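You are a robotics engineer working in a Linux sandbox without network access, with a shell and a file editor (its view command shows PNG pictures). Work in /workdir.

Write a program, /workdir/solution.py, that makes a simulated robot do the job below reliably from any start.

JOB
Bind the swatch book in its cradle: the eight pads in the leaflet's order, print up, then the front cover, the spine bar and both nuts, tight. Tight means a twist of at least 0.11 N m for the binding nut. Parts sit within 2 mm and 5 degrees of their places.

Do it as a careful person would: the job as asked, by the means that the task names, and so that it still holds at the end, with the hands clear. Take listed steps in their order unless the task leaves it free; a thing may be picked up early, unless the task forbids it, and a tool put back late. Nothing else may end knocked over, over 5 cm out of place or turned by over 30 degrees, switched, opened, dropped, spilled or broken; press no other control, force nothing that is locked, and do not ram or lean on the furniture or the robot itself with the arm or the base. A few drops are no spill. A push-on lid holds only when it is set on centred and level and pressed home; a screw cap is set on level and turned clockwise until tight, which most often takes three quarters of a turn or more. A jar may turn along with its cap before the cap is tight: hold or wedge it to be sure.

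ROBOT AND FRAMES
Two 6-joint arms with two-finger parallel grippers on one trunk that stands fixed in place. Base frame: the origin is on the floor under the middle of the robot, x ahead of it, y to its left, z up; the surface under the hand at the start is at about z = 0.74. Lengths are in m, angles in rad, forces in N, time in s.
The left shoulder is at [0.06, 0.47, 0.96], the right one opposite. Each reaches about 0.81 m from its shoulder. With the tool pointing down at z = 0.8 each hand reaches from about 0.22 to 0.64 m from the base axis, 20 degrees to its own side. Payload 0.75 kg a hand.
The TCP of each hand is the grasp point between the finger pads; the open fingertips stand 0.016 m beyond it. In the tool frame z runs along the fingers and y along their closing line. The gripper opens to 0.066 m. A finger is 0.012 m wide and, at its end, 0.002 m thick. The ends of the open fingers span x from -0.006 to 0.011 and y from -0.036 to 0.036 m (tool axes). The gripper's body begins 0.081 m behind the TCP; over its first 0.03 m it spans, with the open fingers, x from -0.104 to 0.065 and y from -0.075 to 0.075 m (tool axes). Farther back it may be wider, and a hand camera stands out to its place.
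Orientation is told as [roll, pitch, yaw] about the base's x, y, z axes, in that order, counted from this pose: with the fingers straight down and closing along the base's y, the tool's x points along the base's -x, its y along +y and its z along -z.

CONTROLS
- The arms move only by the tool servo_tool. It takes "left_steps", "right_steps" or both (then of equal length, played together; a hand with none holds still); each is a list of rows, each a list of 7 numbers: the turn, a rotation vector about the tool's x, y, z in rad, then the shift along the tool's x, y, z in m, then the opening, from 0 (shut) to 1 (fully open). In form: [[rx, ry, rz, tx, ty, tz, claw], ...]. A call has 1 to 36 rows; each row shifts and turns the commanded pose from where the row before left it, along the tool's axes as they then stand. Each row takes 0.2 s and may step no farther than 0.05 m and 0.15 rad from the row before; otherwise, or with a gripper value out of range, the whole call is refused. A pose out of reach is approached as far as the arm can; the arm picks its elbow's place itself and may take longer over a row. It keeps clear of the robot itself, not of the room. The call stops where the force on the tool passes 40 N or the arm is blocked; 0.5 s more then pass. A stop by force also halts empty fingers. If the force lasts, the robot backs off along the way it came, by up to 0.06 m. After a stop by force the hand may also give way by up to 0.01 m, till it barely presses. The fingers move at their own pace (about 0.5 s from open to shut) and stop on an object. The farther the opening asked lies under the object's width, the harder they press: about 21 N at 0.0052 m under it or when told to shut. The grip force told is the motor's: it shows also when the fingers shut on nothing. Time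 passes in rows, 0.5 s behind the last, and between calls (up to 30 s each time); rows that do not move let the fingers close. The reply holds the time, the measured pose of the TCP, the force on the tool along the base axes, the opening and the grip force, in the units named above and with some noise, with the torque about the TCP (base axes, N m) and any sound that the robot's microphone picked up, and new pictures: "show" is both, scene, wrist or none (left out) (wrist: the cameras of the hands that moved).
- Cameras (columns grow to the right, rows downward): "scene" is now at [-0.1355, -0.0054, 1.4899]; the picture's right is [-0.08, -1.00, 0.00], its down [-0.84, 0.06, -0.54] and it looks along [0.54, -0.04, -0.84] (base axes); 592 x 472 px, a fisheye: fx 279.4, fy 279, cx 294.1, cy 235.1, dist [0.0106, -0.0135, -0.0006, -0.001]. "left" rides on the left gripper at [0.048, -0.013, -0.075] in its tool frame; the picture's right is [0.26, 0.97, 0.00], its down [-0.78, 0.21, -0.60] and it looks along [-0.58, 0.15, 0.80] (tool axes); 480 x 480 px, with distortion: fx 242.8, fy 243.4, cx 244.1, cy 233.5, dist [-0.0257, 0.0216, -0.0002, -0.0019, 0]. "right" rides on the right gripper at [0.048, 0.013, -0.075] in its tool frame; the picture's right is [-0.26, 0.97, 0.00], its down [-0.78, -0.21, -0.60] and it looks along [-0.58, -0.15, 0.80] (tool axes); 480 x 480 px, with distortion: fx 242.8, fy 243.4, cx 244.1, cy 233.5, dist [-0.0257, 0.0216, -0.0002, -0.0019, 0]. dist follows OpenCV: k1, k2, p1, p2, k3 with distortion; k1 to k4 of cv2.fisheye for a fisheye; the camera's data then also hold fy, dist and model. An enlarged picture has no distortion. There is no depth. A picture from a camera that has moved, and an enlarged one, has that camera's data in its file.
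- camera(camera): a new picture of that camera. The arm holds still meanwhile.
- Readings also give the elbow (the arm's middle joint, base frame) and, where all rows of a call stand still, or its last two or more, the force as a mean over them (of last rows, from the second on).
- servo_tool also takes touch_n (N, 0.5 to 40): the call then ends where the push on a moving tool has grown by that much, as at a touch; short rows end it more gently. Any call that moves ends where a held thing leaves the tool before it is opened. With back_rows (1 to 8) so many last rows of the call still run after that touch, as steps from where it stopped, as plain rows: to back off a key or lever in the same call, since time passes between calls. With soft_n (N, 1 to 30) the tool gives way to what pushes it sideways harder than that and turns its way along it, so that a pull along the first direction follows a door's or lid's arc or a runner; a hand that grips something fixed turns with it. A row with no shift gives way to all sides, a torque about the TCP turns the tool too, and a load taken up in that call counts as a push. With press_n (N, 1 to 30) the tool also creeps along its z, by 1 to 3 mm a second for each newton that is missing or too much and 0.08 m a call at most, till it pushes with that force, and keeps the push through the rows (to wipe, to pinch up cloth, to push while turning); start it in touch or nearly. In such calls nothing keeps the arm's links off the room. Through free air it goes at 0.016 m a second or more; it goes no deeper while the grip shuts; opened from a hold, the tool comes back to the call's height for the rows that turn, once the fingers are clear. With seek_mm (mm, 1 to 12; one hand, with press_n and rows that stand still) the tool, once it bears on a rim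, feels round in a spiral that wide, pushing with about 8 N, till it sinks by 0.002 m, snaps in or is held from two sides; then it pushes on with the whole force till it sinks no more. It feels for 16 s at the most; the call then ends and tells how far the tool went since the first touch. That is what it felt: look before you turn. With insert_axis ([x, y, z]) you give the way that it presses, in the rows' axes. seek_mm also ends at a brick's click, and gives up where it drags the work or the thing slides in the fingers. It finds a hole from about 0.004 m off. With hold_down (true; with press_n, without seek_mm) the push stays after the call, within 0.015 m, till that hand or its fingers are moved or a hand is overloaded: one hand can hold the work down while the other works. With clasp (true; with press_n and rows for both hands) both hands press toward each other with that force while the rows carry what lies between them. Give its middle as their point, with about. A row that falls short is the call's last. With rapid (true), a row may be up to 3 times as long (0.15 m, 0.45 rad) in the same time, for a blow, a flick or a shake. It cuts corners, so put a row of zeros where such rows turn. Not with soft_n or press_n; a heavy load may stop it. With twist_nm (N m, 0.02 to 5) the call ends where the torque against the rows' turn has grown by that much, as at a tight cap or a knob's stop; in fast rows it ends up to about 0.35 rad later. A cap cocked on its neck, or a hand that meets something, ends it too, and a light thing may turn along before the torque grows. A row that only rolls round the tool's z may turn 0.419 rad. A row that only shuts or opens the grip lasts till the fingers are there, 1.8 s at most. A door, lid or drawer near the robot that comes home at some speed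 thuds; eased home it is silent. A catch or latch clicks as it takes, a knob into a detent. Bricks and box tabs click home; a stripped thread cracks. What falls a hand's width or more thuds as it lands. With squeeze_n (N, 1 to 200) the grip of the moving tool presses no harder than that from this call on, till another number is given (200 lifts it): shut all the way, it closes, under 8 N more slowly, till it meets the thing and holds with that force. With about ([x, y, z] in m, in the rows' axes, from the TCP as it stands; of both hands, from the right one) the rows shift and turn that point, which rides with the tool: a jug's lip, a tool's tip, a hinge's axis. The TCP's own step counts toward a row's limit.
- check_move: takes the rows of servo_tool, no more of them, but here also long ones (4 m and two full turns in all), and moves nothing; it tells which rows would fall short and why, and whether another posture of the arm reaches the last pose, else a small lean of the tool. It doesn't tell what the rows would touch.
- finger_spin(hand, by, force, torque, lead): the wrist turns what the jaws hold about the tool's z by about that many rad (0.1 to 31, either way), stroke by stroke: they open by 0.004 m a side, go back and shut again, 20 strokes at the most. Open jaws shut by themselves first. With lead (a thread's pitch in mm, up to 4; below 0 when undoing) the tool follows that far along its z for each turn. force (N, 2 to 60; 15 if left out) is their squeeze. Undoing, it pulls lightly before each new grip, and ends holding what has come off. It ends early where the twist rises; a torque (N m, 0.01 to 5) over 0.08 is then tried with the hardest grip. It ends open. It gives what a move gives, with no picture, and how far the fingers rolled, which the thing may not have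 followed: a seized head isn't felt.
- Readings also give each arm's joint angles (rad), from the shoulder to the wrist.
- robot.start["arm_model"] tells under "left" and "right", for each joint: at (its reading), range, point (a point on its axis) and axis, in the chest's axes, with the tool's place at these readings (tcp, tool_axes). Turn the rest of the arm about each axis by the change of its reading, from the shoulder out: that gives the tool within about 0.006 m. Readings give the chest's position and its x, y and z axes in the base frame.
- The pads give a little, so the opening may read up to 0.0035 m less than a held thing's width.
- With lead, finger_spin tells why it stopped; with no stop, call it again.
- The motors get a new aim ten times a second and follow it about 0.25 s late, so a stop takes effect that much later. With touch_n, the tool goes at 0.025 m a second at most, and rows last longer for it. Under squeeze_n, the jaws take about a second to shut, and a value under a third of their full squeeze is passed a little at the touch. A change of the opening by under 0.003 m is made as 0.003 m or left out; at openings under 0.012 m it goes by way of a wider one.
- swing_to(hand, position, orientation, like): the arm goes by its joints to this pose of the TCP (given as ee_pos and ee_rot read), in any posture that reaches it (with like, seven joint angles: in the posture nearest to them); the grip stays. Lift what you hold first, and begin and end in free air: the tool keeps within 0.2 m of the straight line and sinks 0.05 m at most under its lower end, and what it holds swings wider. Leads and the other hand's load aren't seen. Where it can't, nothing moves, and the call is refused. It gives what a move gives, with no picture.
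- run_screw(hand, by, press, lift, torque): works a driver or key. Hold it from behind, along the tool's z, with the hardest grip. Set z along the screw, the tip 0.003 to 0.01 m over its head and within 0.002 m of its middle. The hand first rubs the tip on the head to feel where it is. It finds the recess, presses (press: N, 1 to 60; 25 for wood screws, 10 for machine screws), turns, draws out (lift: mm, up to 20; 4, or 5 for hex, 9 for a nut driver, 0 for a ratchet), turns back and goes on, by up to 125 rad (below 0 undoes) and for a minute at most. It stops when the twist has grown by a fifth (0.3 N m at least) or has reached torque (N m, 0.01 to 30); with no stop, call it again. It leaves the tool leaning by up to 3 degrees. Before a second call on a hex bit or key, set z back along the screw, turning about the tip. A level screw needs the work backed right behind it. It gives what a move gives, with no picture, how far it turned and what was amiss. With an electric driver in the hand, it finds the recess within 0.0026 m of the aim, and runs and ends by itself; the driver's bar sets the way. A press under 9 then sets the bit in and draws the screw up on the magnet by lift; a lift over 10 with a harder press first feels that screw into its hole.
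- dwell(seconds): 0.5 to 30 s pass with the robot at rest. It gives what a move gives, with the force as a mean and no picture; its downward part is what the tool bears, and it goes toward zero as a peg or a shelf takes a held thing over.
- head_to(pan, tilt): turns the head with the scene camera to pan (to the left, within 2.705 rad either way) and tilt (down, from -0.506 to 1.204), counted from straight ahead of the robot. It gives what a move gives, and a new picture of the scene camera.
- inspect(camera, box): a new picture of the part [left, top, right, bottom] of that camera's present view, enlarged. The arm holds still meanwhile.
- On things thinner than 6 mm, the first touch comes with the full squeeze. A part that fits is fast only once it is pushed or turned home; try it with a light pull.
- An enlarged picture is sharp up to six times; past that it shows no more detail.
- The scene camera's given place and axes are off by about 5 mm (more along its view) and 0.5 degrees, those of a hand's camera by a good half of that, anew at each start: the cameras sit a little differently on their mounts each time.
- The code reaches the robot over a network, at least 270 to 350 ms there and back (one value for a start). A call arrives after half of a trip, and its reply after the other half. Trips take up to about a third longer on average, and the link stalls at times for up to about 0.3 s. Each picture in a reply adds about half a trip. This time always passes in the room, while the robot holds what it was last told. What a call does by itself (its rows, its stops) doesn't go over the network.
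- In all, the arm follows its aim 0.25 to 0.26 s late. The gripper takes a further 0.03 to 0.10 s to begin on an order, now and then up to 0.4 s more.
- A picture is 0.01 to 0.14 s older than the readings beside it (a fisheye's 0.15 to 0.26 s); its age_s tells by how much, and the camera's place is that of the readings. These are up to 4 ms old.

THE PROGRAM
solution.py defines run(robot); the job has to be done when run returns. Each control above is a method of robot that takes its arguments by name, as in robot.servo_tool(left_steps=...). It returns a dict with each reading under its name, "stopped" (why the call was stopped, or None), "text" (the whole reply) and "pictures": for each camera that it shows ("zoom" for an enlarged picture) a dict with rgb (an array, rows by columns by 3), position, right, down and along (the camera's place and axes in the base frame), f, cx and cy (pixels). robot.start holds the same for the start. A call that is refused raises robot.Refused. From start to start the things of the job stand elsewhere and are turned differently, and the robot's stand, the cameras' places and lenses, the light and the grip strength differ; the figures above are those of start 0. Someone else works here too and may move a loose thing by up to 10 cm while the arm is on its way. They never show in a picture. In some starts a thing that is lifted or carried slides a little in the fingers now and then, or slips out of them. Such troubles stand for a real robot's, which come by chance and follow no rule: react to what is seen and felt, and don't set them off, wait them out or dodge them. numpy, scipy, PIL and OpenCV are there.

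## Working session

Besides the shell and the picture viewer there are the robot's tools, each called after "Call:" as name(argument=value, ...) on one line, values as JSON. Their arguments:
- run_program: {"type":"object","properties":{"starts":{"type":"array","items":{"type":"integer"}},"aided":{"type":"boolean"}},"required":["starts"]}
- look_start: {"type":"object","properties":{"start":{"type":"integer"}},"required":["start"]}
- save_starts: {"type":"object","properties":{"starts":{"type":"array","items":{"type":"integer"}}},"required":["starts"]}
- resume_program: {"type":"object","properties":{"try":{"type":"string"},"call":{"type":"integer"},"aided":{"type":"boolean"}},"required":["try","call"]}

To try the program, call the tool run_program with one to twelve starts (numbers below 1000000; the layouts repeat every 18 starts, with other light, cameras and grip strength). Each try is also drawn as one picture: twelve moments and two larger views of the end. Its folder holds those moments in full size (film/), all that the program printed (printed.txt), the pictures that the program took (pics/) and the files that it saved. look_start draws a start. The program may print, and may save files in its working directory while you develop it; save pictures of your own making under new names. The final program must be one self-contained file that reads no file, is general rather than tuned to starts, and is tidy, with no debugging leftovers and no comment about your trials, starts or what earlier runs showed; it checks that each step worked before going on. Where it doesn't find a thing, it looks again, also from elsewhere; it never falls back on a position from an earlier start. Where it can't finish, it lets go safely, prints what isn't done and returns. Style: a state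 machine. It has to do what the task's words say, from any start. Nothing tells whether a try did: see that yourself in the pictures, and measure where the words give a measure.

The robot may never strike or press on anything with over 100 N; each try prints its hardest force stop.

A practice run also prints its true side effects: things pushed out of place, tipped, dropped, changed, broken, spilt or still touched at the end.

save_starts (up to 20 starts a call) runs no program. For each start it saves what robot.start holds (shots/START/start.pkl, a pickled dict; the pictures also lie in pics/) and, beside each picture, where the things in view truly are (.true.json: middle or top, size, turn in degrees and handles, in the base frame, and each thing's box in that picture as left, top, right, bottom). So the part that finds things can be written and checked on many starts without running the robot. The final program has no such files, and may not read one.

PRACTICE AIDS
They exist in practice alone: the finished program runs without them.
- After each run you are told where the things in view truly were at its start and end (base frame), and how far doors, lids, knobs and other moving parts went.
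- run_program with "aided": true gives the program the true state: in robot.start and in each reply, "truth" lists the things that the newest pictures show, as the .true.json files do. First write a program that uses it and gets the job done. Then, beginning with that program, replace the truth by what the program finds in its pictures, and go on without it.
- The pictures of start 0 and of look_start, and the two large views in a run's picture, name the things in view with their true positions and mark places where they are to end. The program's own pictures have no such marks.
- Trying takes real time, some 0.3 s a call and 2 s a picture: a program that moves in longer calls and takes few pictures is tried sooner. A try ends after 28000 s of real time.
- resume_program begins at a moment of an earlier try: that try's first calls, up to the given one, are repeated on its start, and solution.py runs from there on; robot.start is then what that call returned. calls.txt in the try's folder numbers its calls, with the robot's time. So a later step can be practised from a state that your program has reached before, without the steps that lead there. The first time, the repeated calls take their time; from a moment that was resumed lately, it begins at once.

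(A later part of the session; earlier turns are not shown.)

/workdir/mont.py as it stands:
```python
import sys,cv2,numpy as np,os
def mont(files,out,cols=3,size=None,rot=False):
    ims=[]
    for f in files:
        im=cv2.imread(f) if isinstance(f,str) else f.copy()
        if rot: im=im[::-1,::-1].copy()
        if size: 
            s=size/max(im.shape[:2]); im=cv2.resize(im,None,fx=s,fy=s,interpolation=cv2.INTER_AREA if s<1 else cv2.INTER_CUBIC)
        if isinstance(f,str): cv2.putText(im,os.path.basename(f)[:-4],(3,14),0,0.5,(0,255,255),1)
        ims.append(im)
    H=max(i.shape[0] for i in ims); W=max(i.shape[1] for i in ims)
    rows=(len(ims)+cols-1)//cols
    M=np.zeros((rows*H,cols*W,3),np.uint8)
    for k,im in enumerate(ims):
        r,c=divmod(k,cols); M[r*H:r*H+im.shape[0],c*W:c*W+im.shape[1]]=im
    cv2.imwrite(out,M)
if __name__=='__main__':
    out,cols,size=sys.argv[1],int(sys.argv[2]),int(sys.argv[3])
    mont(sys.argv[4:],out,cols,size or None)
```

View /workdir/tmp/a.png

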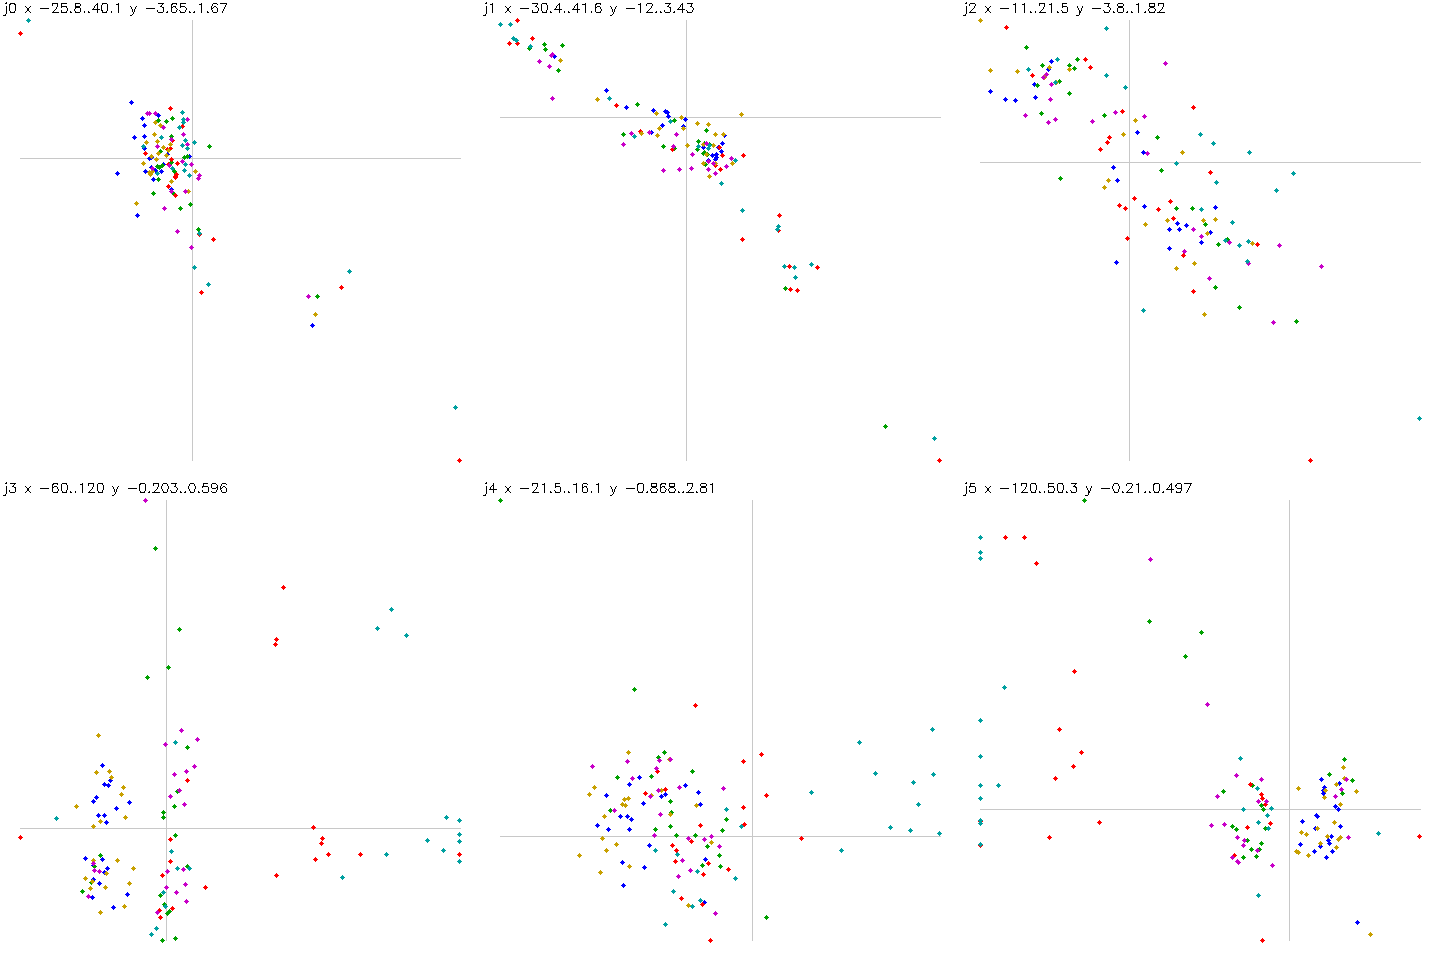

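```bash
cd /workdir; awk '/def set_nut/{f=1} /def centre/{f=0} f' runs/033_start18/solution.py; for s in 18 22 ; do echo == $s; grep -v -E "  grasp|practise|  stroke" runs/033_start$s/log.txt | awk '/set_nut/{f=1} f' | cut -c1-200 | head -48; done
```

```text
    def set_nut(self):
        """Lowers the nut over the post's tip, down to the thread. A touch beside the bore tells the height of the tip."""
        arm, azimuth = self.arm, yaw_of(self.placing)
        bottom = shift(0, 0, -NUT.thickness)

        def over_tip(height, back=0.0, aside=0.0):
            return flat(*self.post(POST_HEIGHT + height), azimuth) @ shift(-back, aside, 0)

        def lower(aside, slack):
            arm.hover(over_tip(0.004, aside=aside), arm.held @ bottom, (slack, 0.002, 0.02, 0.03))
            arm.sink(arm.held @ bottom, self.post(POST_HEIGHT - 0.009)[2], 0.002)
            note("nut depth", (self.post(POST_HEIGHT) - (arm.tool @ arm.held @ bottom)[:3, 3]) * 1e3); snap("sunk", arm.look(), (NUT, arm.tool @ arm.held))  #DEV
            return (arm.tool @ arm.held @ bottom)[2, 3]

        for back in (0.03, 0.036, 0.024, 0.03, 0.02):
            arm.travel(over_tip(0.012, back) @ inverse(arm.held @ bottom), 0.87)
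            self.see_held(10)
            if not self.see_book(arm, BAR, self.stacked, [NUTS[self.todo[0]]]):
                continue
            arm.glide(over_tip(0.012, aside=0.0065) @ inverse(arm.held @ bottom))
            tip = lower(0.0065, 0.001)
            if tip < self.post(POST_HEIGHT - 0.007)[2]:
                arm.rise(0.025)
                continue
            arm.rise(0.012)
            self.see_held(10)
            if lower(0.0, 0.0005) < tip - 0.0015:
                self.release(arm, 0.025)
                self.on_post = True
                return self.screw
            arm.rise(0.02)
        raise Trouble("the nut doesn't go on the post")

== 18
 450 == set_nut ['first nut'] t=956 real=1310
 452 held right [-0.03  0.11 -0.02 -0.09  0.04  0.  ] 0.8421  None
 453 book right [ 0.29 -0.52  1.18 -0.29 -0.09  0.24  0.01 -0.18  0.19 -0.03  0.86  2.05] 1 [0.6] [0.6]
 455   hover [-0.73 -3.17 -5.35  5.26  8.52 -4.82]
 456   hover [-0.31 -1.02 -0.67  4.69  8.1  -6.82]
 457   hover [-0.28 -0.29 -0.12  4.49  8.82 -6.04]
 458   sink [523.14 -59.55 821.96] 0
 459   sink [523.02 -59.82 820.33] 0.3738
 460   sink [523.1  -59.79 818.66] 0.7023
 461   sink [523.56 -59.53 818.53] 2.568
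 462   sink [524.14 -59.05 818.56] 4.607
 463   sink [524.57 -58.86 818.58] 6.625
 463 nut depth [ 4.48 -3.21  1.66]
 466 held right [ 0.03 -0.09  0.    0.    0.01 -0.  ] 0.6957 * None
 467   hover [ 1.24  0.68 -5.54  6.1   8.55 -4.97]
 468   hover [-0.54 -0.33 -0.14  5.66  7.25 -3.32]
 469   hover [ 0.91  0.1   1.96  7.62  4.42 -4.84]
 470   hover [-0.11 -0.01 -0.49  5.11  7.65 -4.12]
 471   sink [528.82 -62.22 822.77] 0.04029
 472   sink [528.75 -62.67 820.21] 0
 473   sink [528.58 -62.37 819.09] 0.8822
 474   sink [529.18 -62.13 817.15] 0.9389
 475   sink [528.46 -62.11 815.64] 1.43
 476   sink [529.52 -62.3  814.86] 2.647
 477   sink [529.69 -62.23 814.77] 4.553
 478   sink [529.92 -62.   814.89] 6.678
 478 nut depth [-0.87 -0.07  5.35]
 481 == screw ['first nut'] t=1014 real=1477
 481 == choose_nut ['second nut'] t=1014 real=1477
 481 nut plan 0.0004083 right True [33. 70. 70.]
 481 == pick ['second nut'] t=1014 real=1478
 483 above right [ 0.71  0.46  0.02  0.04 -0.02 -0.  ] 1  [254.3  254.64 217.16]
 484   hover [  2.71  -0.94   1.94 -15.82   0.87   5.53]
 485   hover [-0.11  0.77  0.58 -0.75 -1.43  5.25]
 486 down right [-0.29  0.01  0.04  0.06 -0.06 -0.  ] 1  None
 487   sink [ 432.45 -435.97  746.64] 0.679
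 488   sink [ 432.48 -435.81  743.64] 0.3275
 489   sink [ 432.96 -435.95  742.74] 0.634
 489 at grasp [ 0.06  1.1   0.19 -2.01  2.16  1.68]
 490 width 0.0179
 492 held right [ 0.06 -2.51 -0.01 -0.06 -0.01  0.  ] 1  None
 492 == set_nut ['second nut'] t=1039 real=1504
 494 held right [-0.04  0.11 -0.01 -0.08  0.13  0.  ] 0.8947  None
 495 book right [-2.04 -0.11  0.27 -0.18  0.37  6.61 -0.02 -0.25  0.    0.3   0.41 -2.  ] 1 [0.8571428571428571] [0.9]
 497   hover [-1.67 -4.17 -5.03  0.09  7.47 -5.5 ]
 498   hover [ 0.12  0.15 -0.32  0.02  6.19 -7.86]
 499   sink [ 522.09 -158.27  820.75] 0
 500   sink [ 522.49 -157.88  819.88] 1.138
== 22
 366 == set_nut ['first nut'] t=776 real=1098
 368 held right [-0.08 -0.06 -0.   -0.43  0.88 -0.  ] 1  None
 369 book right [  0.6    1.71  -0.84   0.08  -0.12 -10.33   0.23  -0.03  -0.44  -0.    -1.75  -1.  ] 1 [0.6428571428571429] [0.6]
 371   hover [ 0.14 -4.31 -5.19  5.84 15.02 -5.65]
 372   hover [-0.29  0.14 -0.54  2.69 -5.77  0.29]
 373   sink [572.16  -2.94 821.07] 0
 374   sink [572.47  -2.86 819.87] 0.8025
 375   sink [572.9   -2.78 819.22] 2.159
 376   sink [573.34  -2.64 819.19] 4.122
 377   sink [573.59  -2.34 819.14] 6.071
 377 nut depth [ 3.26 -5.32  0.47]
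 380 held right [ 0.08  0.06 -0.01  0.05 -0.19 -0.  ] 1  None
 381   hover [ 0.5   0.96 -6.59  1.62 -2.76 -0.65]
 382   hover [ 0.29 -1.36 -0.45  0.85 -2.08 -2.02]
 383   hover [ 1.07 -0.72  1.28  3.87 -4.91 -3.2 ]
 384   hover [ 0.24 -0.36  0.75  3.06 -3.12 -3.7 ]
 385   sink [576.48  -7.37 820.66] 0
 386   sink [576.91  -7.18 819.87] 1.206
 387   sink [577.07  -7.11 819.1 ] 2.439
 388   sink [577.52  -6.83 819.08] 4.416
 389   sink [577.73  -6.25 818.86] 6.204
 389 nut depth [-0.88 -1.4   0.74]
 393 held right [-0.02  0.01  0.01  0.29  0.04  0.  ] 1  None
 394 book right [-2.52  0.5  -0.58  0.81 -1.02  0.34  0.25  0.2  -0.31  2.49 -2.43 -2.25] 1 [0.7142857142857143] [0.9]
 396   hover [ 0.82 -4.73 -4.41  5.58  5.44 -8.86]
 397   hover [-2.05  1.35 -1.4   3.68  7.72 -5.48]
 398   hover [ 0.38 -0.85 -1.06  2.68  8.76 -7.86]
 399   sink [572.09  -0.04 820.39] 0
 400   sink [572.4   -0.12 819.4 ] 1.002
 401   sink [572.48   0.55 818.47] 2.073
 402   sink [571.88   0.85 815.7 ] 1.308
 403   sink [572.3    1.08 815.19] 2.795
 404   sink [572.46   1.11 815.04] 4.642
 405   sink [572.86   1.4  814.9 ] 6.508
 405 nut depth [ 4.51 -6.54  4.13]
 408 held right [ 0.21  0.08 -0.03  0.13 -0.25  0.  ] 1  None
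 409   hover [  3.28  -1.27  -5.11   3.06   4.45 -11.86]
 410   hover [  1.04  -2.58  -1.59   1.82   6.37 -15.16]
 411   hover [  1.1   -2.01   0.     2.01   5.83 -17.58]
 412   hover [  0.27  -0.96  -1.29  -0.38   6.84 -16.06]
 413   hover [  0.73  -0.78   0.72   0.19   5.63 -19.9 ]
 414   hover [ -0.28   1.27   0.45   0.25   2.56 -17.11]
 415   hover [ -0.67   1.44   0.41  -0.75   2.51 -15.67]
 416   hover [ -0.27   1.29   0.72   0.92   1.25 -15.99]
 417   hover [ -0.45   1.58   0.46  -0.41   1.28 -14.09]
 418   hover [ -1.33   1.7    0.07   0.47   1.61 -13.2 ]
 419   hover [ -1.31   1.45   0.54   2.53   1.04 -13.29]
 420   hover [ -0.49   1.32   1.26   3.17   0.6  -14.07]
```

```bash
cd /workdir; for s in 19 20 21 23 24 25 26 28 29 33; do echo == $s; grep -E "nut depth|TROUBLE|truth back|truth binding|set_nut|book " runs/033_start$s/log.txt | awk '/set_nut/{f=1} f' | cut -c1-110 | head -22; done
```

```text
== 19
 375 == set_nut ['first nut'] t=816 real=1145
 378 book right [-0.34  0.37  0.7  -0.6   0.91 -4.31 -0.19 -0.57 -0.06  0.43  0.72  5.87] 1 [0.928571428571428
 385 nut depth [ 3.94 -4.8  -0.06]
 403 nut depth [-1.59 -0.89  0.52]
 406 TROUBLE the right arm met something
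 407    truth binding nut [0.53, 0.09, 0.831] 77 5
 407    truth back cover [0.516, 0.042, 0.796] -89 5
 409 TROUBLE the right arm met something
 410    truth binding nut [0.519, 0.088, 0.833] 81 6
 410    truth back cover [0.51, 0.039, 0.797] -84 6
 412 TROUBLE the right arm met something
 413    truth binding nut [0.51, 0.085, 0.84] 82 10
 413    truth back cover [0.505, 0.038, 0.802] -81 10
 415 TROUBLE the right arm met something
 416    truth back cover [0.517, 0.043, 0.794] -90 3
 434 == set_nut ['first nut'] t=937 real=1458
 437 book right [ 2.98  0.29  0.42 -0.15  0.1   7.59 -0.07 -0.18  0.11  0.86  0.5   3.03] 0.6111 [0.3571428571
 445 nut depth [ 4.08 -5.15 -5.21]
 468 nut depth [-1.29 -0.49  3.29]
== 20
 399 == set_nut ['first nut'] t=866 real=1267
 402 book left [ 0.63  0.25  0.83 -0.3  -0.51 -2.1   0.14 -0.12  0.21 -0.6   0.7   1.12] 0.9804 [0.9] [0.9]
 410 nut depth [-7.49 -1.04  0.42]
 425 nut depth [-1.71 -0.01  4.53]
 440 == set_nut ['second nut'] t=950 real=1448
 443 book right [ 0.12  2.21 -0.97  0.25 -0.95  3.94 -0.05 -0.53 -0.6   5.42  1.58 -5.44] 1 [0.785714285714285
 452 nut depth [ 3.96 -4.75  0.29]
 465 nut depth [-0.59 -0.27  4.01]
== 21
 502 == set_nut ['first nut'] t=1072 real=1671
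 505 book left [ 0.42  0.5   0.17 -0.89 -0.96 -0.99  0.06 -0.51 -0.12 -0.51 -1.9   5.55] 0.9851 [0.9] [0.9]
 513 nut depth [-6.84 -3.8   0.27]
 523 nut depth [-1.81  0.58  0.24]
 528 book left [ 0.7  -0.16  0.54 -0.84 -1.8  -2.62  0.14 -0.59 -0.08 -0.73 -2.81  6.24] 0.9859 [0.85714285714
 535 nut depth [-5.8  -3.71 -0.25]
 545 nut depth [-1.71  0.3  -0.27]
 550 book left [-0.53  0.28  1.35 -0.45 -2.31  4.6   0.02 -0.24  0.15 -0.6  -2.57  3.33] 0.9857 [0.9] [0.9]
 561 nut depth [-7.46 -4.26  3.4 ]
 576 nut depth [-2.19 -0.13  5.57]
 612 == set_nut ['second nut'] t=1286 real=2170
 615 book left [ 0.41  0.25 -0.69 -0.15 -0.05  7.46 -0.22  0.09 -0.31 -1.15  1.05  2.01] 1 [0.9285714285714286
 624 nut depth [-5.96 -3.77 -0.74]
 637 nut depth [-1.11  1.36 -0.93]
 642 book left [  3.18  -0.1    1.3    0.88   0.89 -17.95  -0.06   0.08   0.13   4.01   0.46  -1.48] 0.6552 [0
 650 nut depth [-5.55 -4.05 -2.39]
 658 nut depth [-1.57  0.76 -6.21]
 663 book left [ 5.05  1.    0.89 -0.48 -0.34  2.88  0.18 -0.42 -0.1   0.83  0.45 -4.32] 1 [0.9285714285714286
 670 nut depth [-6.5  -4.63 -1.94]
 679 nut depth [-1.65  1.55 -4.95]
 684 book left [-4.07  0.96 -0.63  0.36 -0.17 11.37  0.13  0.07  0.12  1.83 -0.4   2.29] 1 [0.7857142857142857
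 691 nut depth [-6.32 -4.54 -1.94]
== 23
 395 == set_nut ['first nut'] t=823 real=1224
 398 book right [ 0.33  0.47  0.08 -0.02 -1.58 18.34  0.44 -0.13 -0.64  1.71 -4.53  3.85] 0.8846 [0.7142857142
 407 nut depth [ 4.41 -5.89  1.77]
 418 nut depth [-0.64 -0.33  3.48]
 431 == set_nut ['second nut'] t=892 real=1403
 434 book right [-0.17 -1.8   0.15 -0.34 -0.1  -7.62  0.11 -0.32 -0.2   0.01  1.14 -4.54] 1 [0.857142857142857
 442 nut depth [ 4.76 -4.18  0.99]
 456 nut depth [-1.68 -0.76  4.78]
== 24
 415 == set_nut ['first nut'] t=826 real=1138
 418 book right [ 1.15 -0.78  0.32  0.21 -0.16  3.03  0.13  0.13 -0.06  0.12 -0.27 -1.03] 1 [0.714285714285714
 426 nut depth [ 4.86 -3.06  1.91]
 441 nut depth [-2.18 -0.85  5.52]
 454 == set_nut ['second nut'] t=900 real=1310
 457 book right [-0.41  0.31 -0.54  0.06 -0.42  2.41  0.06  0.02 -0.14  0.04  0.23  0.55] 1 [0.9] [0.9]
 465 nut depth [ 4.58 -3.3   0.77]
 480 nut depth [-1.44 -0.17  4.7 ]
== 25
 368 == set_nut ['first nut'] t=772 real=1050
 371 book right [ 0.27 -0.91 -0.04 -0.1  -0.95 17.66  0.27 -0.02 -0.27 -0.18 -2.09  2.55] 0.9524 [0.9285714285
 380 nut depth [ 3.62 -4.8   2.53]
 394 nut depth [-1.28 -1.29  6.24]
 408 == set_nut ['second nut'] t=847 real=1201
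 411 book right [ -1.54  -1.26  -0.54  -0.24  -0.11 -15.35  -0.16  -0.11   0.04  -0.34  -0.76  -3.19] 0.9608 [
 419 nut depth [ 5.11 -2.16  1.04]
 431 nut depth [-1.6   0.24  4.86]
== 26
 411 == set_nut ['first nut'] t=914 real=1188
 414 book right [ 0.13 -0.66 -0.45 -0.44 -1.04 -1.13  0.35 -0.21 -0.59 -0.32 -3.67  2.18] 1 [0.928571428571428
 423 nut depth [ 5.27 -4.11  2.88]
 438 nut depth [-2.07 -0.98  3.71]
 443 book right [ 2.8  -0.79  0.13 -0.68  0.22  6.32 -0.06 -0.37 -0.14 -1.13 -0.47  4.93] 0.5294 [0.4285714285
 446 book right [ 0.6   0.29 -0.81 -0.63 -0.79  5.58  0.09 -0.3  -0.41 -1.17 -2.93  4.06] 0.5 [0.3571428571428
 449 book right [ 1.41  1.95 -0.56  0.28 -0.32  0.67  0.04 -0.02 -0.15  1.92 -1.16  0.35] 0.3704 [0.3571428571
 452 book right [ 0.37 -1.59 -0.84 -0.53 -0.95  8.47  0.23 -0.25 -0.45 -0.88 -3.09  3.86] 0.5556 [0.4] [0.4]
 452 TROUBLE the nut doesn't go on the post
 453    truth binding nut [0.506, 0.039, 0.835] 80 9
 453    truth back cover [0.503, -0.01, 0.798] -79 9
 455 TROUBLE the right arm met something
 456    truth binding nut [0.519, 0.045, 0.828] 83 3
 456    truth back cover [0.51, -0.005, 0.794] -83 3
 473 == set_nut ['first nut'] t=1022 real=1508
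 476 book right [-1.86  0.12  0.01  0.07 -0.34 -2.55  0.18  0.01 -0.23  0.11 -1.18 -0.42] 0.3333 [0.3571428571
 479 book right [-1.41 -0.28 -0.41  0.13 -0.51 -1.72  0.1   0.21 -0.11 -0.62 -1.14 -2.59] 0.2593 [0.6428571428
 482 book right [-3.32 -0.02  0.33  0.16  0.19 -5.98 -0.03  0.15  0.05 -0.21  0.42 -2.49] 0.5263 [0.5] [0.4]
 485 book right [-1.34  0.41 -0.3  -0.61 -0.61  5.36  0.15 -0.3  -0.42 -1.3  -2.55  4.06] 0.4783 [0.3571428571
 488 book right [-3.58  0.95  0.28 -0.03  0.06 -2.28  0.05 -0.11 -0.11  0.08 -0.3   0.94] 0.5 [0.2857142857142
 488 TROUBLE the nut doesn't go on the post
 489    truth binding nut [0.522, 0.022, 0.834] -102 0
== 28
 387 == set_nut ['first nut'] t=846 real=1235
 390 book right [ 0.94 -1.46  0.15 -0.14  0.01  2.47  0.14 -0.13 -0.21 -0.45 -0.7   1.8 ] 1 [0.928571428571428
 399 nut depth [ 4.46 -4.33  0.51]
 414 nut depth [-1.59 -1.41  4.21]
 429 == set_nut ['second nut'] t=935 real=1422
 432 book right [-0.92  0.43 -1.5  -0.08 -0.05  0.29 -0.34  0.06  0.1  -1.28 -1.36  0.73] 1 [0.857142857142857
 443 nut depth [ 4.48 -6.17  3.06]
 457 nut depth [-2.47 -0.12  2.65]
 462 book right [ 0.57  0.03  0.84  0.28  0.7  -3.76 -0.17  0.26  0.4   0.16 -1.51  2.49] 1 [0.928571428571428
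 470 nut depth [ 3.65 -4.42  0.25]
 484 nut depth [-1.03 -0.16  4.05]
== 29
 458 == set_nut ['first nut'] t=1031 real=1547
 461 book right [ 0.6  -1.48  1.91  0.91  0.99 -0.98 -0.06  0.11  0.54  4.61  3.93 -1.4 ] 0.7692 [1.0] [1.0]
 472 nut depth [ 2.87 -5.23  4.88]
 485 nut depth [ 0.12 -0.37  5.41]
 490 book right [ 0.46  0.13  1.89  0.93  0.99 -1.11 -0.03  0.15  0.52  4.53  3.89 -1.84] 0.9231 [1.0] [1.0]
 503 nut depth [ 3.78 -5.23  6.87]
 517 nut depth [-1.06 -0.09  6.94]
 522 book right [-0.69  0.59  1.11  0.69  0.51 -0.08 -0.16  0.25  0.54  2.01  3.16 -2.84] 0.9333 [1.0] [1.0]
 535 nut depth [ 4.26 -4.87  8.1 ]
 540 book right [ 0.58 -0.4   0.92  0.73  0.64 -0.84 -0.13  0.24  0.51  2.34  3.16 -2.81] 1 [1.0] [1.0]
 551 nut depth [ 4.13 -3.9   8.87]
 556 book right [-0.99 -0.17  0.05 -0.06  0.05 -0.91 -0.01 -0.    0.01 -0.3   0.08 -0.09] 0.9091 [0.0] [0.0]
 556 TROUBLE the nut doesn't go on the post
 557    truth binding nut [0.618, -0.024, 0.848] 67 3
 557    truth back cover [0.618, -0.06, 0.79] -90 0
 572    truth binding nut [0.571, -0.445, 0.746] 91 0
 585 == set_nut ['first nut'] t=1252 real=2061
 588 book right [ 1.17 -0.82  0.26  0.56  0.5  -2.88 -0.06  0.19  0.33  1.78  2.21 -2.57] 1 [1.0] [1.0]
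 598 nut depth [ 6.05 -3.99 10.88]
 603 book right [-2.17  1.47  2.13  1.07  1.03 -2.18 -0.08  0.15  0.54  4.7   3.99 -2.02] 1 [1.0] [1.0]
 610 nut depth [ 5.89 -2.55  9.35]
 615 book right [ 1.9  -1.32  0.11  0.57  0.17 -0.89 -0.06  0.21  0.3   1.58  1.53 -2.52] 1 [1.0] [1.0]
== 33
 451 == set_nut ['first nut'] t=985 real=1394
 454 book right [-1.03  1.27  0.39  0.39 -1.44 11.11  0.41  0.07 -0.41  1.95 -3.36  0.59] 0.75 [1.0] [1.0]
 463 nut depth [ 4.02 -5.63  0.25]
 481 nut depth [-2.21 -1.02 -4.53]
 486 book right [-1.11  0.84 -0.34  0.14 -1.49  8.23  0.36  0.06 -0.5   0.67 -3.97  0.36] 0.8462 [1.0] [1.0]
 496 nut depth [ 3.96 -6.09 -0.75]
 510 nut depth [-1.65 -1.48 -4.81]
 515 book right [ 0.59 -1.15 -0.44 -0.11  0.01 -3.39  0.01 -0.02 -0.07 -0.49 -0.32 -0.25] 0.9286 [0.0] [0.0]
 518 book right [-0.57 -0.02 -0.11  0.07 -0.77  6.05  0.21  0.03 -0.27  0.56 -2.12  0.49] 0.95 [0.928571428571
 525 nut depth [ 3.93 -5.88 -0.84]
 536 nut depth [-1.12 -0.83 -4.36]
 541 book right [ 0.5   0.33 -0.04 -0.04  0.05 -3.04  0.01  0.   -0.01 -0.27  0.07 -0.45] 1 [0.0] [0.0]
 541 TROUBLE the nut doesn't go on the post
 542    truth binding nut [0.62, -0.018, 0.834] 68 0
 542    truth back cover [0.618, -0.06, 0.79] -90 0
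 586 == set_nut ['first nut'] t=1278 real=2398
 589 book right [ 0.66 -0.69 -0.7  -0.22 -0.31 -7.43  0.18 -0.11 -0.42  0.   -2.26  0.32] 0.76 [1.0] [1.0]
 597 nut depth [ 3.82 -4.92  0.89]
 617 nut depth [-2.59  0.82  1.6 ]
 620 TROUBLE the right arm met something
 621    truth binding nut [0.623, -0.01, 0.831] 69 4
 621    truth back cover [0.612, -0.059, 0.796] -85 4
```

```bash
cd /workdir; for s in 24 26 18; do echo == $s; grep -v -E "  hover|  sink|  grasp|practise|  stroke" runs/033_start$s/log.txt | grep -B5 -A26 -m1 -E "held thing|left its place" | cut -c1-200; done
```

```text
== 24
  49 == pick ['purple'] t=136 real=184
  51 above right [-0.29 -1.03  0.93 -7.58 -2.44 -0.17] 1  [157.37  74.34 136.66]
  55 down right [-0.34  0.95 -0.19  6.19  2.43 -3.26] 1  None
  58 at grasp [-1.07 -0.28  0.14 10.87  8.11  0.46]
  59 width 0.0511
  60 STOPPED servo_tool stopped in row 6 (right hand): the held thing left the tool; the commanded pose is now the measured one
  60 TROUBLE the right arm met something
  61    truth back cover [0.568, -0.11, 0.791] -90 0
  61 == recover ['purple'] t=162 real=211
  63 == survey ['purple'] t=166 real=214
  67 survey [] {'purple': [0.559, -0.331, 0.762], 'blue': [0.475, 0.119, 0.762], 'green': [0.623, 0.195, 0.763], 'yellow': [0.394, -0.302, 0.763], 'orange': [0.4, 0.08, 0.763], 'red': [0.643, -0.343, 
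  67 == choose_plate ['purple'] t=169 real=225
  69 book right [ 1.47  1.29  1.42 -1.85 -7.09  0.67  0.   -0.    0.   -0.   -0.   -0.  ] 0.9545 [0.75, 0.4] [1.0, 0.4]
  69 == pick ['purple'] t=180 real=233
  71 above right [-0.67 -0.13  1.01 -1.63  0.1  -2.19] 1  [157.54  74.29 137.01]
  74 down right [ 0.03 -0.17 -0.13  1.05  0.76  1.2 ] 1  None
  76 at grasp [-0.65 -1.33 -0.9   0.66  5.88  0.43]
  77 width 0.0511
  79 held right [ -0.35  -0.53  -0.23  -4.86  -4.13 -13.  ] 1  None
  79 == thread ['purple'] t=199 real=254
  81 held right [-0.09  0.02  0.22  8.63  3.12 -0.74] 1  None
  89 held right [-0.09 -0.05 -0.31 -8.67 -5.57  2.72] 0.9894  None
  95 released 7.363 6.904
  97 == check_plate ['purple'] t=231 real=294
  99 book right [-0.57 -0.77 -1.72 -0.42 -0.53  2.91  0.02  0.38  0.26  9.67  2.45 -1.8 ] 0.9737 [0.8035714285714286, 1.0] [1.0, 1.0]
  99 == choose_plate ['blue'] t=233 real=297
  99 == pick ['blue'] t=233 real=297
 102 above left [-0.43 -1.07  0.45 -0.6  -3.1  -0.85] 1  [ 66.18 119.43 187.38]
 104 down left [-0.   -0.06 -0.28 -2.05 -1.17  1.4 ] 1  None
 107 at grasp [-0.16  1.74  0.51 -2.39 -7.12  7.85]
 108 width 0.0518
 110 held left [  0.51  -1.42   0.76  -3.31 -19.68  17.01] 1  None
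== 26
 192 == pick ['orange'] t=440 real=554
 194 above left [-0.37 -0.28  0.26  3.56 -3.25  0.27] 1  [238.81 144.45  67.93]
 196 down left [-0.31  0.24 -0.19  1.5  -1.52  2.43] 1  None
 199 at grasp [  0.36   0.74   1.36 -11.98   1.42   7.36]
 200 width 0.0513
 201 STOPPED servo_tool stopped in row 6 (left hand): the held thing left the tool; the commanded pose is now the measured one
 201 TROUBLE the left arm met something
 202    truth purple swatch pad [0.518, -0.011, 0.767] -90 0
 202    truth blue swatch pad [0.517, -0.011, 0.772] -90 0
 202    truth green swatch pad [0.517, -0.011, 0.777] -90 0
 202    truth yellow swatch pad [0.517, -0.011, 0.782] -90 0
 202    truth cover rest [0.361, -0.046, 0.749] -92 0
 202    truth back cover [0.517, -0.011, 0.791] -90 0
 202 == recover ['orange'] t=459 real=575
 209 STOPPED servo_tool stopped in row 1 (left hand): the force on the tool passed its limit at 42 N (the readings are from after the stop); the commanded pose is now the measured one
 211 == survey ['orange'] t=483 real=599
 215 survey [] {'orange': [0.322, 0.262, 0.763], 'red': [0.594, -0.269, 0.763], 'pink': [0.476, 0.194, 0.763], 'white': [0.428, -0.243, 0.763], 'cover': [0.322, -0.045, 0.761], 'bar': [0.407, -0.048, 
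 215 == choose_plate ['orange'] t=487 real=610
 217 book left [ 0.37  0.4  -0.07  0.1  -2.22  0.49  0.47 -0.21 -0.2  -0.55 -4.37  0.83] 0.9912 [1.0, 0.95] [1.0, 1.0]
 217 == pick ['orange'] t=499 real=619
 219 above left [-0.31 -0.55  0.67  2.13 -3.14  0.02] 1  [246.48 148.61  68.41]
 222 down left [-0.22  0.57  0.02  2.56 -0.33  1.05] 1  None
 224 at grasp [ 1.19  1.93  0.41  3.78 -6.65 -5.36]
 225 width 0.0513
 227 held left [ 0.2  -0.77 -0.73 -6.93 -1.28 15.43] 1  None
 227 == thread ['orange'] t=521 real=640
 229 held left [-0.04  0.05 -0.14 -5.97  1.18  0.66] 0.9118  None
 237 held left [ -0.02  -0.09   0.91   0.22 -19.91  -2.42] 0.8962  None
 241 released 3.817 3.168
 243 == check_plate ['orange'] t=553 real=682
 245 book left [ 0.03  0.35  0.27  0.65 -1.87 -1.9   0.71 -0.36 -0.33  0.75 -0.39 -2.85] 1 [1.0, 0.9411764705882353] [1.0, 0.9]
 245 == choose_plate ['red'] t=555 real=684
== 18
 215 held right [ -0.1   -0.12  -0.55  14.07 -26.84   3.62] 0.7679 * None
 220 held right [ 0.15 -0.    2.12 -2.1  75.21  0.13] 0.7868 * None
 223 held right [ 0.3  -0.03  0.39  0.99 19.95 -0.16] 0.9138  None
 232 held right [ 0.16  0.12  2.18 -3.63 78.02 -2.91] 0.8145 * None
 235 held right [ 0.16 -0.    0.72  3.95 28.44  0.66] 0.4562 * None
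 235 TROUBLE the orange has left its place in the fingers
 236    truth purple swatch pad [0.518, -0.111, 0.767] -90 0
 236    truth blue swatch pad [0.517, -0.111, 0.772] -90 0
 236    truth green swatch pad [0.517, -0.111, 0.777] -90 0
 236    truth yellow swatch pad [0.518, -0.111, 0.782] -90 0
 236    truth orange swatch pad [0.516, -0.111, 0.834] -90 1
 236    truth leaflet [0.734, -0.114, 0.873] -87 0
 236 == recover ['orange'] t=527 real=710
 247 == survey ['orange'] t=552 real=739
 251 survey [] {'orange': [0.311, 0.073, 0.764], 'red': [0.56, -0.313, 0.763], 'pink': [0.479, 0.09, 0.763], 'white': [0.394, -0.29, 0.763], 'cover': [0.316, -0.103, 0.762], 'bar': [0.401, -0.104, 0.7
 251 == choose_plate ['orange'] t=559 real=754
 253 book right [-0.29  1.43  1.58 -0.68 -1.55 -4.11 -0.16 -0.04  0.01 -3.07 -9.72 -2.56] 0.9737 [0.7, 1.0] [1.0, 1.0]
 253 == pick ['orange'] t=571 real=763
 255 above right [ 1.31  1.02  0.48 -1.79 -5.33  3.02] 0.7964 * [254.26 217.3  120.67]
 258 down right [ 0.12  0.05  0.55  1.16  9.74 -2.09] 0.9543  None
 260 at grasp [ -0.48  -1.01  -0.83   2.51 -15.14  -0.55]
 261 width 0.0512
 263 held right [-0.15 -0.02 -0.37  0.38 14.14 -5.69] 0.9107  None
 263 == thread ['orange'] t=592 real=786
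 265 held right [-0.03 -0.04  0.    3.69  2.08 -0.47] 0.8335 * None
 271 held right [-0.07  0.02  0.06 -0.83 -1.79  0.48] 0.8046 * None
 279 released 3.364 2.416
 281 == check_plate ['orange'] t=624 real=837
 283 book right [  0.04   0.73   0.28  -0.63  -0.02  -0.32  -0.98   0.2    0.06 -14.03  -5.24  -0.39] 0.9474 [0.7647058823529411, 1.0] [1.0, 1.0]
 283 == choose_plate ['red'] t=626 real=839
 283 == pick ['red'] t=626 real=839
 285 above right [ 0.21  0.76  0.91  4.05 -0.51 -1.46] 1  [253.9   80.82  87.76]
```

```bash
cd /workdir; sed -n '199,212p' runs/033_start26/calls.txt | cut -c1-220; grep -E "^ (20[2-9]|21[0-1]) " runs/033_start26/log.txt | cut -c1-150; python3 mont.py tmp/a.png 3 640 runs/033_start26/dev/020[0-9]*.jpg runs/033_start18/dev/0215*.jpg runs/033_start18/dev/0220*.jpg runs/033_start18/dev/0235*.jpg runs/033_start18/dev/0255*.jpg runs/033_start18/dev/0265*.jpg; ls runs/033_start26/dev/020[0-9]*.jpg
```

```text
199 453.7 s servo_tool
200 456.5 s servo_tool
201 459.3 s servo_tool
202 459.6 s inspect
203 462.6 s servo_tool
204 465.1 s servo_tool
205 468.9 s servo_tool
206 472.8 s servo_tool
207 476.6 s servo_tool
208 477.6 s servo_tool
209 478.8 s servo_tool
210 481.0 s servo_tool
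211 483.1 s servo_tool
212 487.3 s servo_tool
 202    truth purple swatch pad [0.518, -0.011, 0.767] -90 0
 202    truth blue swatch pad [0.517, -0.011, 0.772] -90 0
 202    truth green swatch pad [0.517, -0.011, 0.777] -90 0
 202    truth yellow swatch pad [0.517, -0.011, 0.782] -90 0
 202    truth cover rest [0.361, -0.046, 0.749] -92 0
 202    truth back cover [0.517, -0.011, 0.791] -90 0
 202 == recover ['orange'] t=459 real=575
 205   hover [ 1.29  1.31 -2.75 -3.37  6.32 -3.15]
 206   hover [ 1.74 -0.39 -2.59  2.39  0.21 -4.53]
 207   hover [ 1.02  1.15 -2.69  3.98  1.49 -2.8 ]
 208   sink [320.27 258.8  771.7 ] 4.016
 209 STOPPED servo_tool stopped in row 1 (left hand): the force on the tool passed its limit at 42 N (the readings are from after the stop); the comma
 209   sink [320.52 258.49 772.37] 8.684
 211 == survey ['orange'] t=483 real=599
runs/033_start26/dev/0202_040_trouble.jpg
```

View /workdir/tmp/a.png

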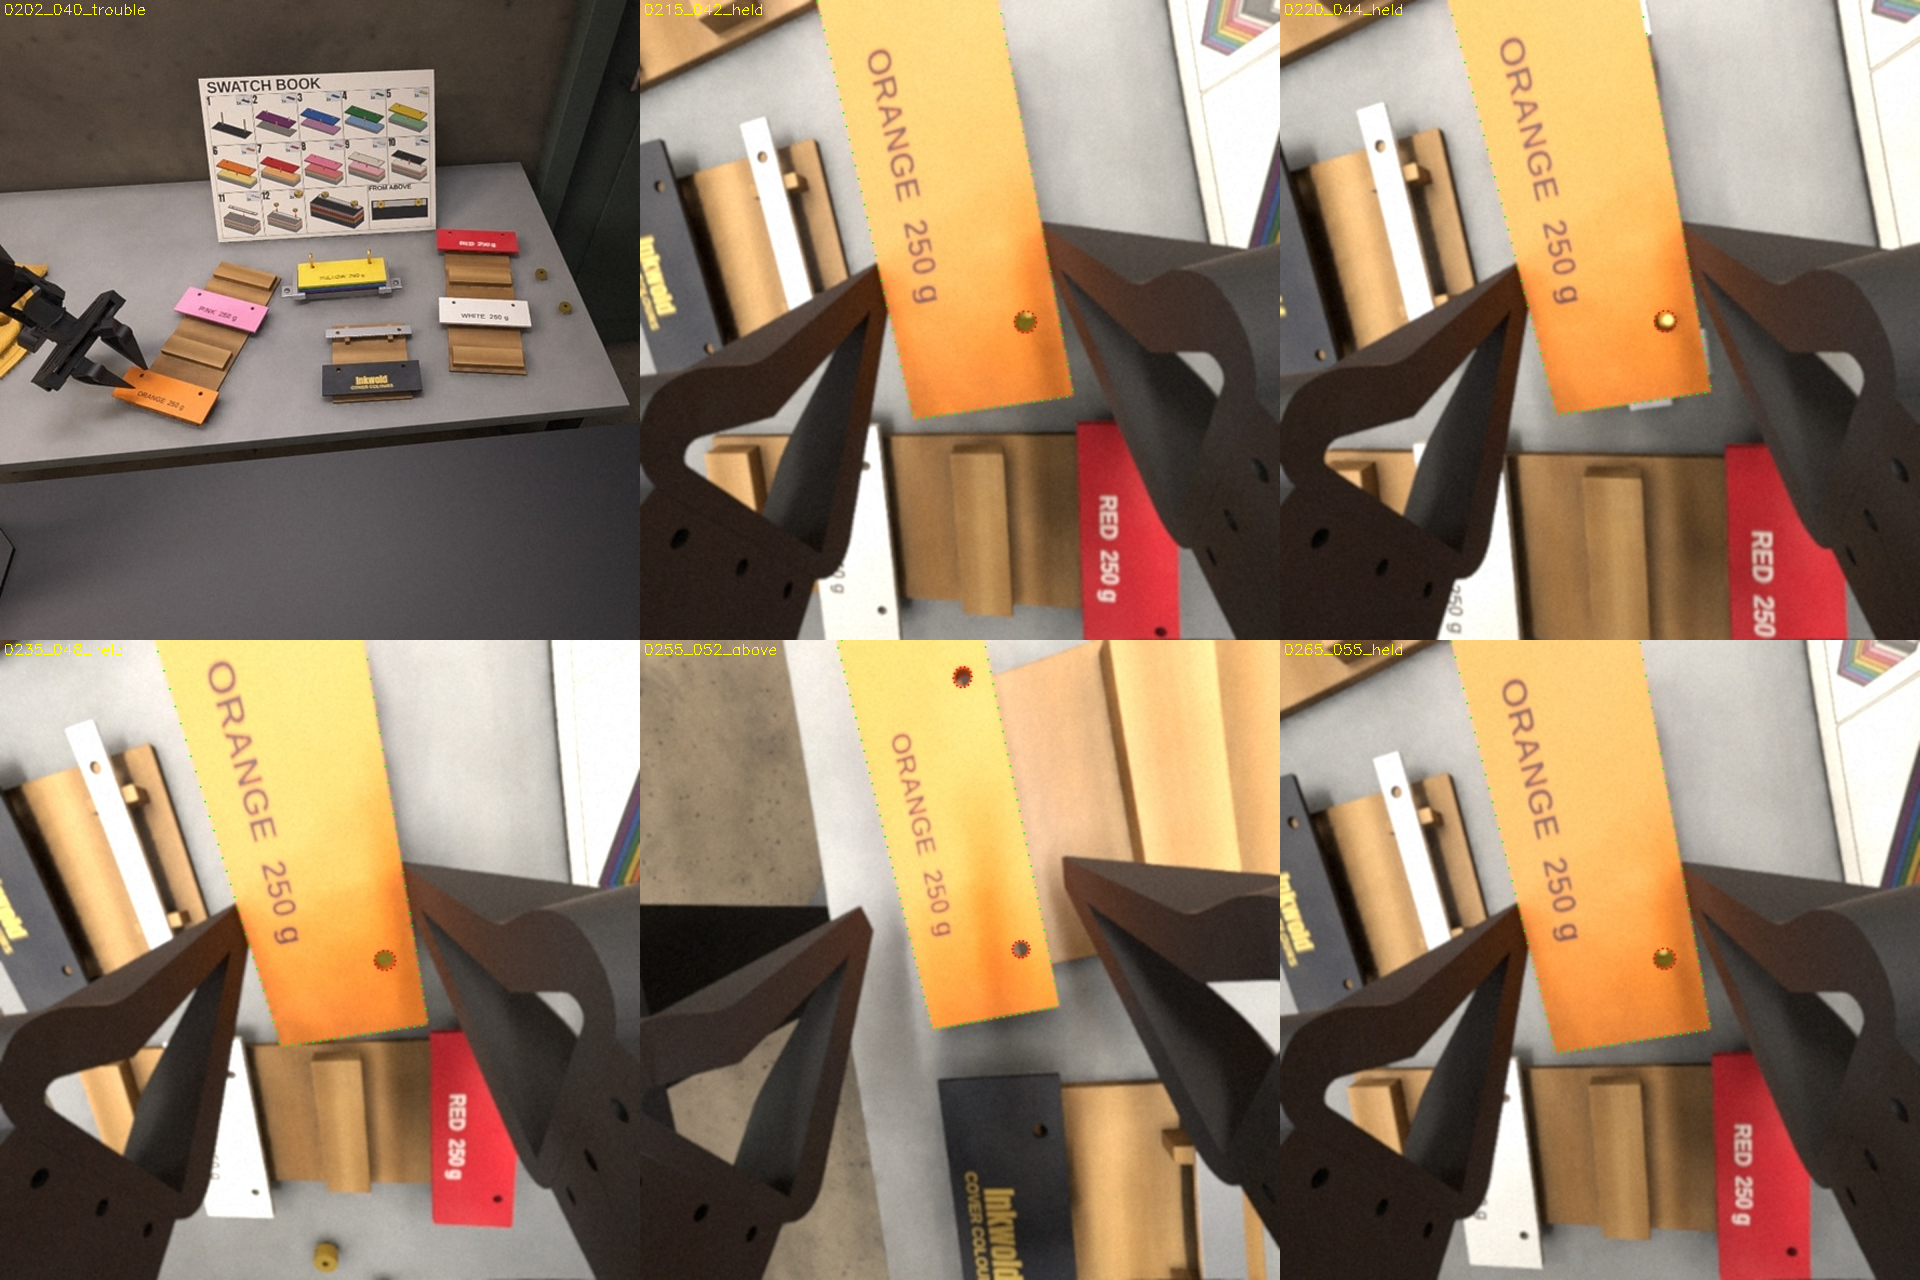

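```bash
cd /workdir; cat > an19.py <<'E'
import re,glob,numpy as np,sys
for f in sorted(glob.glob('runs/%s*/log.txt'%sys.argv[1])):
    state=None; out=[]; n=0; low=[]
    for l in open(f):
        m=re.match(r'\s*(\d+) == (\w+) \[(.*?)\]',l)
        if m: state,item=m.group(2),m.group(3); n=0
        m=re.match(r'\s*(\d+) (held|above|down) (\w+) \[(.*?)\] ([\d.]+)',l)
        if m:
            v=np.array(m.group(4).split(),float); g=float(m.group(5))
            if g<0.8: low.append('%s:%s:%s:%.2f'%(m.group(1),m.group(2),item.strip("'"),g))
            if m.group(2)=='held':
                n+=1
                if (state in('thread','set_nut','hand_over') and n==1 and (np.abs(v[:3]).max()>0.9 or np.abs(v[3:]).max()>25)) or np.abs(v[:3]).max()>3.5: out.append('%s %s %s %s'%(m.group(1),state,item,v))
        if 'TROUBLE' in l and 'nut' not in item: out.append(l.strip()+' '+item)
    print(f.split('/')[1]); [print('   ',o) for o in out]; print('    low',low[:14])
E
python3 an19.py 033
```

```text
033_start18
    235 TROUBLE the orange has left its place in the fingers 'orange'
    low ['212:held:orange:0.74', '215:held:orange:0.77', '220:held:orange:0.79', '235:held:orange:0.46', '255:above:orange:0.80', '394:held:cover:0.79', '401:held:cover:0.79', '466:held:first nut:0.70', '508:held:second nut:0.69', '532:held:second nut:0.66']
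033_start19
    303 thread 'white' [  -0.16    0.6    -5.33   19.88 -103.2   -10.87]
    low ['103:held:blue:0.77', '111:held:blue:0.79', '134:held:green:0.80', '146:held:green:0.74', '192:held:orange:0.76', '200:held:orange:0.78', '448:held:first nut:0.70']
033_start20
    87 thread 'purple' [ 0.29  0.39 -5.64 35.17  5.16  4.14]
    165 thread 'yellow' [ 4.000e-02  1.600e-01 -2.730e+00  1.330e+01  4.454e+01  3.280e+00]
    292 hand_over 'white' [ 2.000e-02 -2.400e-01 -3.080e+00  5.270e+00 -6.044e+01  4.670e+00]
    low []
033_start21
    135 thread 'green' [-0.27 -0.25  0.22 36.61  3.17 -0.41]
    318 thread 'white' [ 4.000e-02  1.500e-01 -3.470e+00  1.998e+01  5.100e+01  3.030e+00]
    342 thread 'cover' [ 0.11 -0.18  0.14 28.37 -1.45  0.85]
    370 thread 'bar' [ -0.11  -0.06   1.34   1.14 -16.97  -1.01]
    411 TROUBLE the bar doesn't go on the posts 'bar'
    low []
033_start22
    132 thread 'green' [-0.74 -0.32  0.16 43.35  9.02 -1.32]
    low ['544:above:first nut:0.06']
033_start23
    132 thread 'green' [-0.59 -0.25 -0.36 35.86 13.28 -0.38]
    284 thread 'pink' [-2.000e-02  3.400e-01 -2.660e+00 -1.600e+00  4.007e+01  5.240e+00]
    low ['445:held:second nut:0.74']
033_start24
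    60 TROUBLE the right arm met something 'purple'
    289 hand_over 'pink' [ 0.06 -0.22 -3.02 -2.73 57.44 -4.36]
    302 thread 'pink' [-1.400e-01  1.000e-02 -1.410e+00  1.625e+01 -5.042e+01 -2.670e+00]
    379 thread 'bar' [  0.27   0.12  -1.53   9.48 -53.09  -3.51]
    low ['397:above:first nut:0.06', '429:held:first nut:0.75']
033_start25
    132 thread 'green' [-6.800e-01 -3.100e-01  1.000e-02  3.576e+01  8.380e+00 -7.700e-01]
    low ['422:held:second nut:0.77']
033_start26
    201 TROUBLE the left arm met something 'orange'
    473 pick 'first nut' [-0.85 -3.58 -0.05  0.05  0.24  0.  ]
    low ['138:held:green:0.78', '141:held:green:0.77', '146:held:green:0.76', '426:held:first nut:0.77', '448:held:first nut:0.75', '451:held:first nut:0.76', '516:held:first nut:0.19', '527:above:first nut:0.56']
033_start28
    125 thread 'green' [  0.08  -0.32  -2.06   1.06  65.77 -12.08]
    239 thread 'red' [ 0.33 -0.11  0.47 26.09 -3.24 -0.08]
    329 thread 'cover' [ -0.11   0.3   -0.73 -54.08  -6.61   2.31]
    360 thread 'bar' [-2.600e-01  4.000e-02 -3.200e-01 -5.013e+01 -5.810e+00  4.900e-01]
    low ['98:held:blue:0.72', '105:held:blue:0.76', '125:held:green:0.72', '446:held:second nut:0.71']
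033_start29
    203 pick 'yellow' [   0.85    2.41  -11.98   14.86 -186.77  -23.22]
    247 hand_over 'orange' [ -0.76   1.43  -3.63 -12.76 -39.43  -5.64]
    407 thread 'cover' [   0.97    1.76  -14.15    6.99 -215.61  -27.08]
    415 thread 'cover' [ -0.33   0.93  -4.38 -23.32 -63.38 -14.88]
    430 thread 'bar' [ 0.03 -0.05  1.01  1.26 17.21  0.74]
    882 pick 'first nut' [ 0.04 -3.93  0.05  0.06 -1.33  0.  ]
    low []
033_start33
    59 pick 'purple' [   0.32    1.46   -9.42  -12.2  -125.28   -4.27]
    218 thread 'yellow' [ -0.1    0.2   -0.53  36.46 -22.86  -5.85]
    383 thread 'cover' [ -0.3    1.65  -2.55   4.1  -31.04 -25.28]
    low ['453:held:first nut:0.73', '485:held:first nut:0.71', '514:held:first nut:0.79', '517:held:first nut:0.75', '540:held:first nut:0.74', '654:held:first nut:0.78']
```

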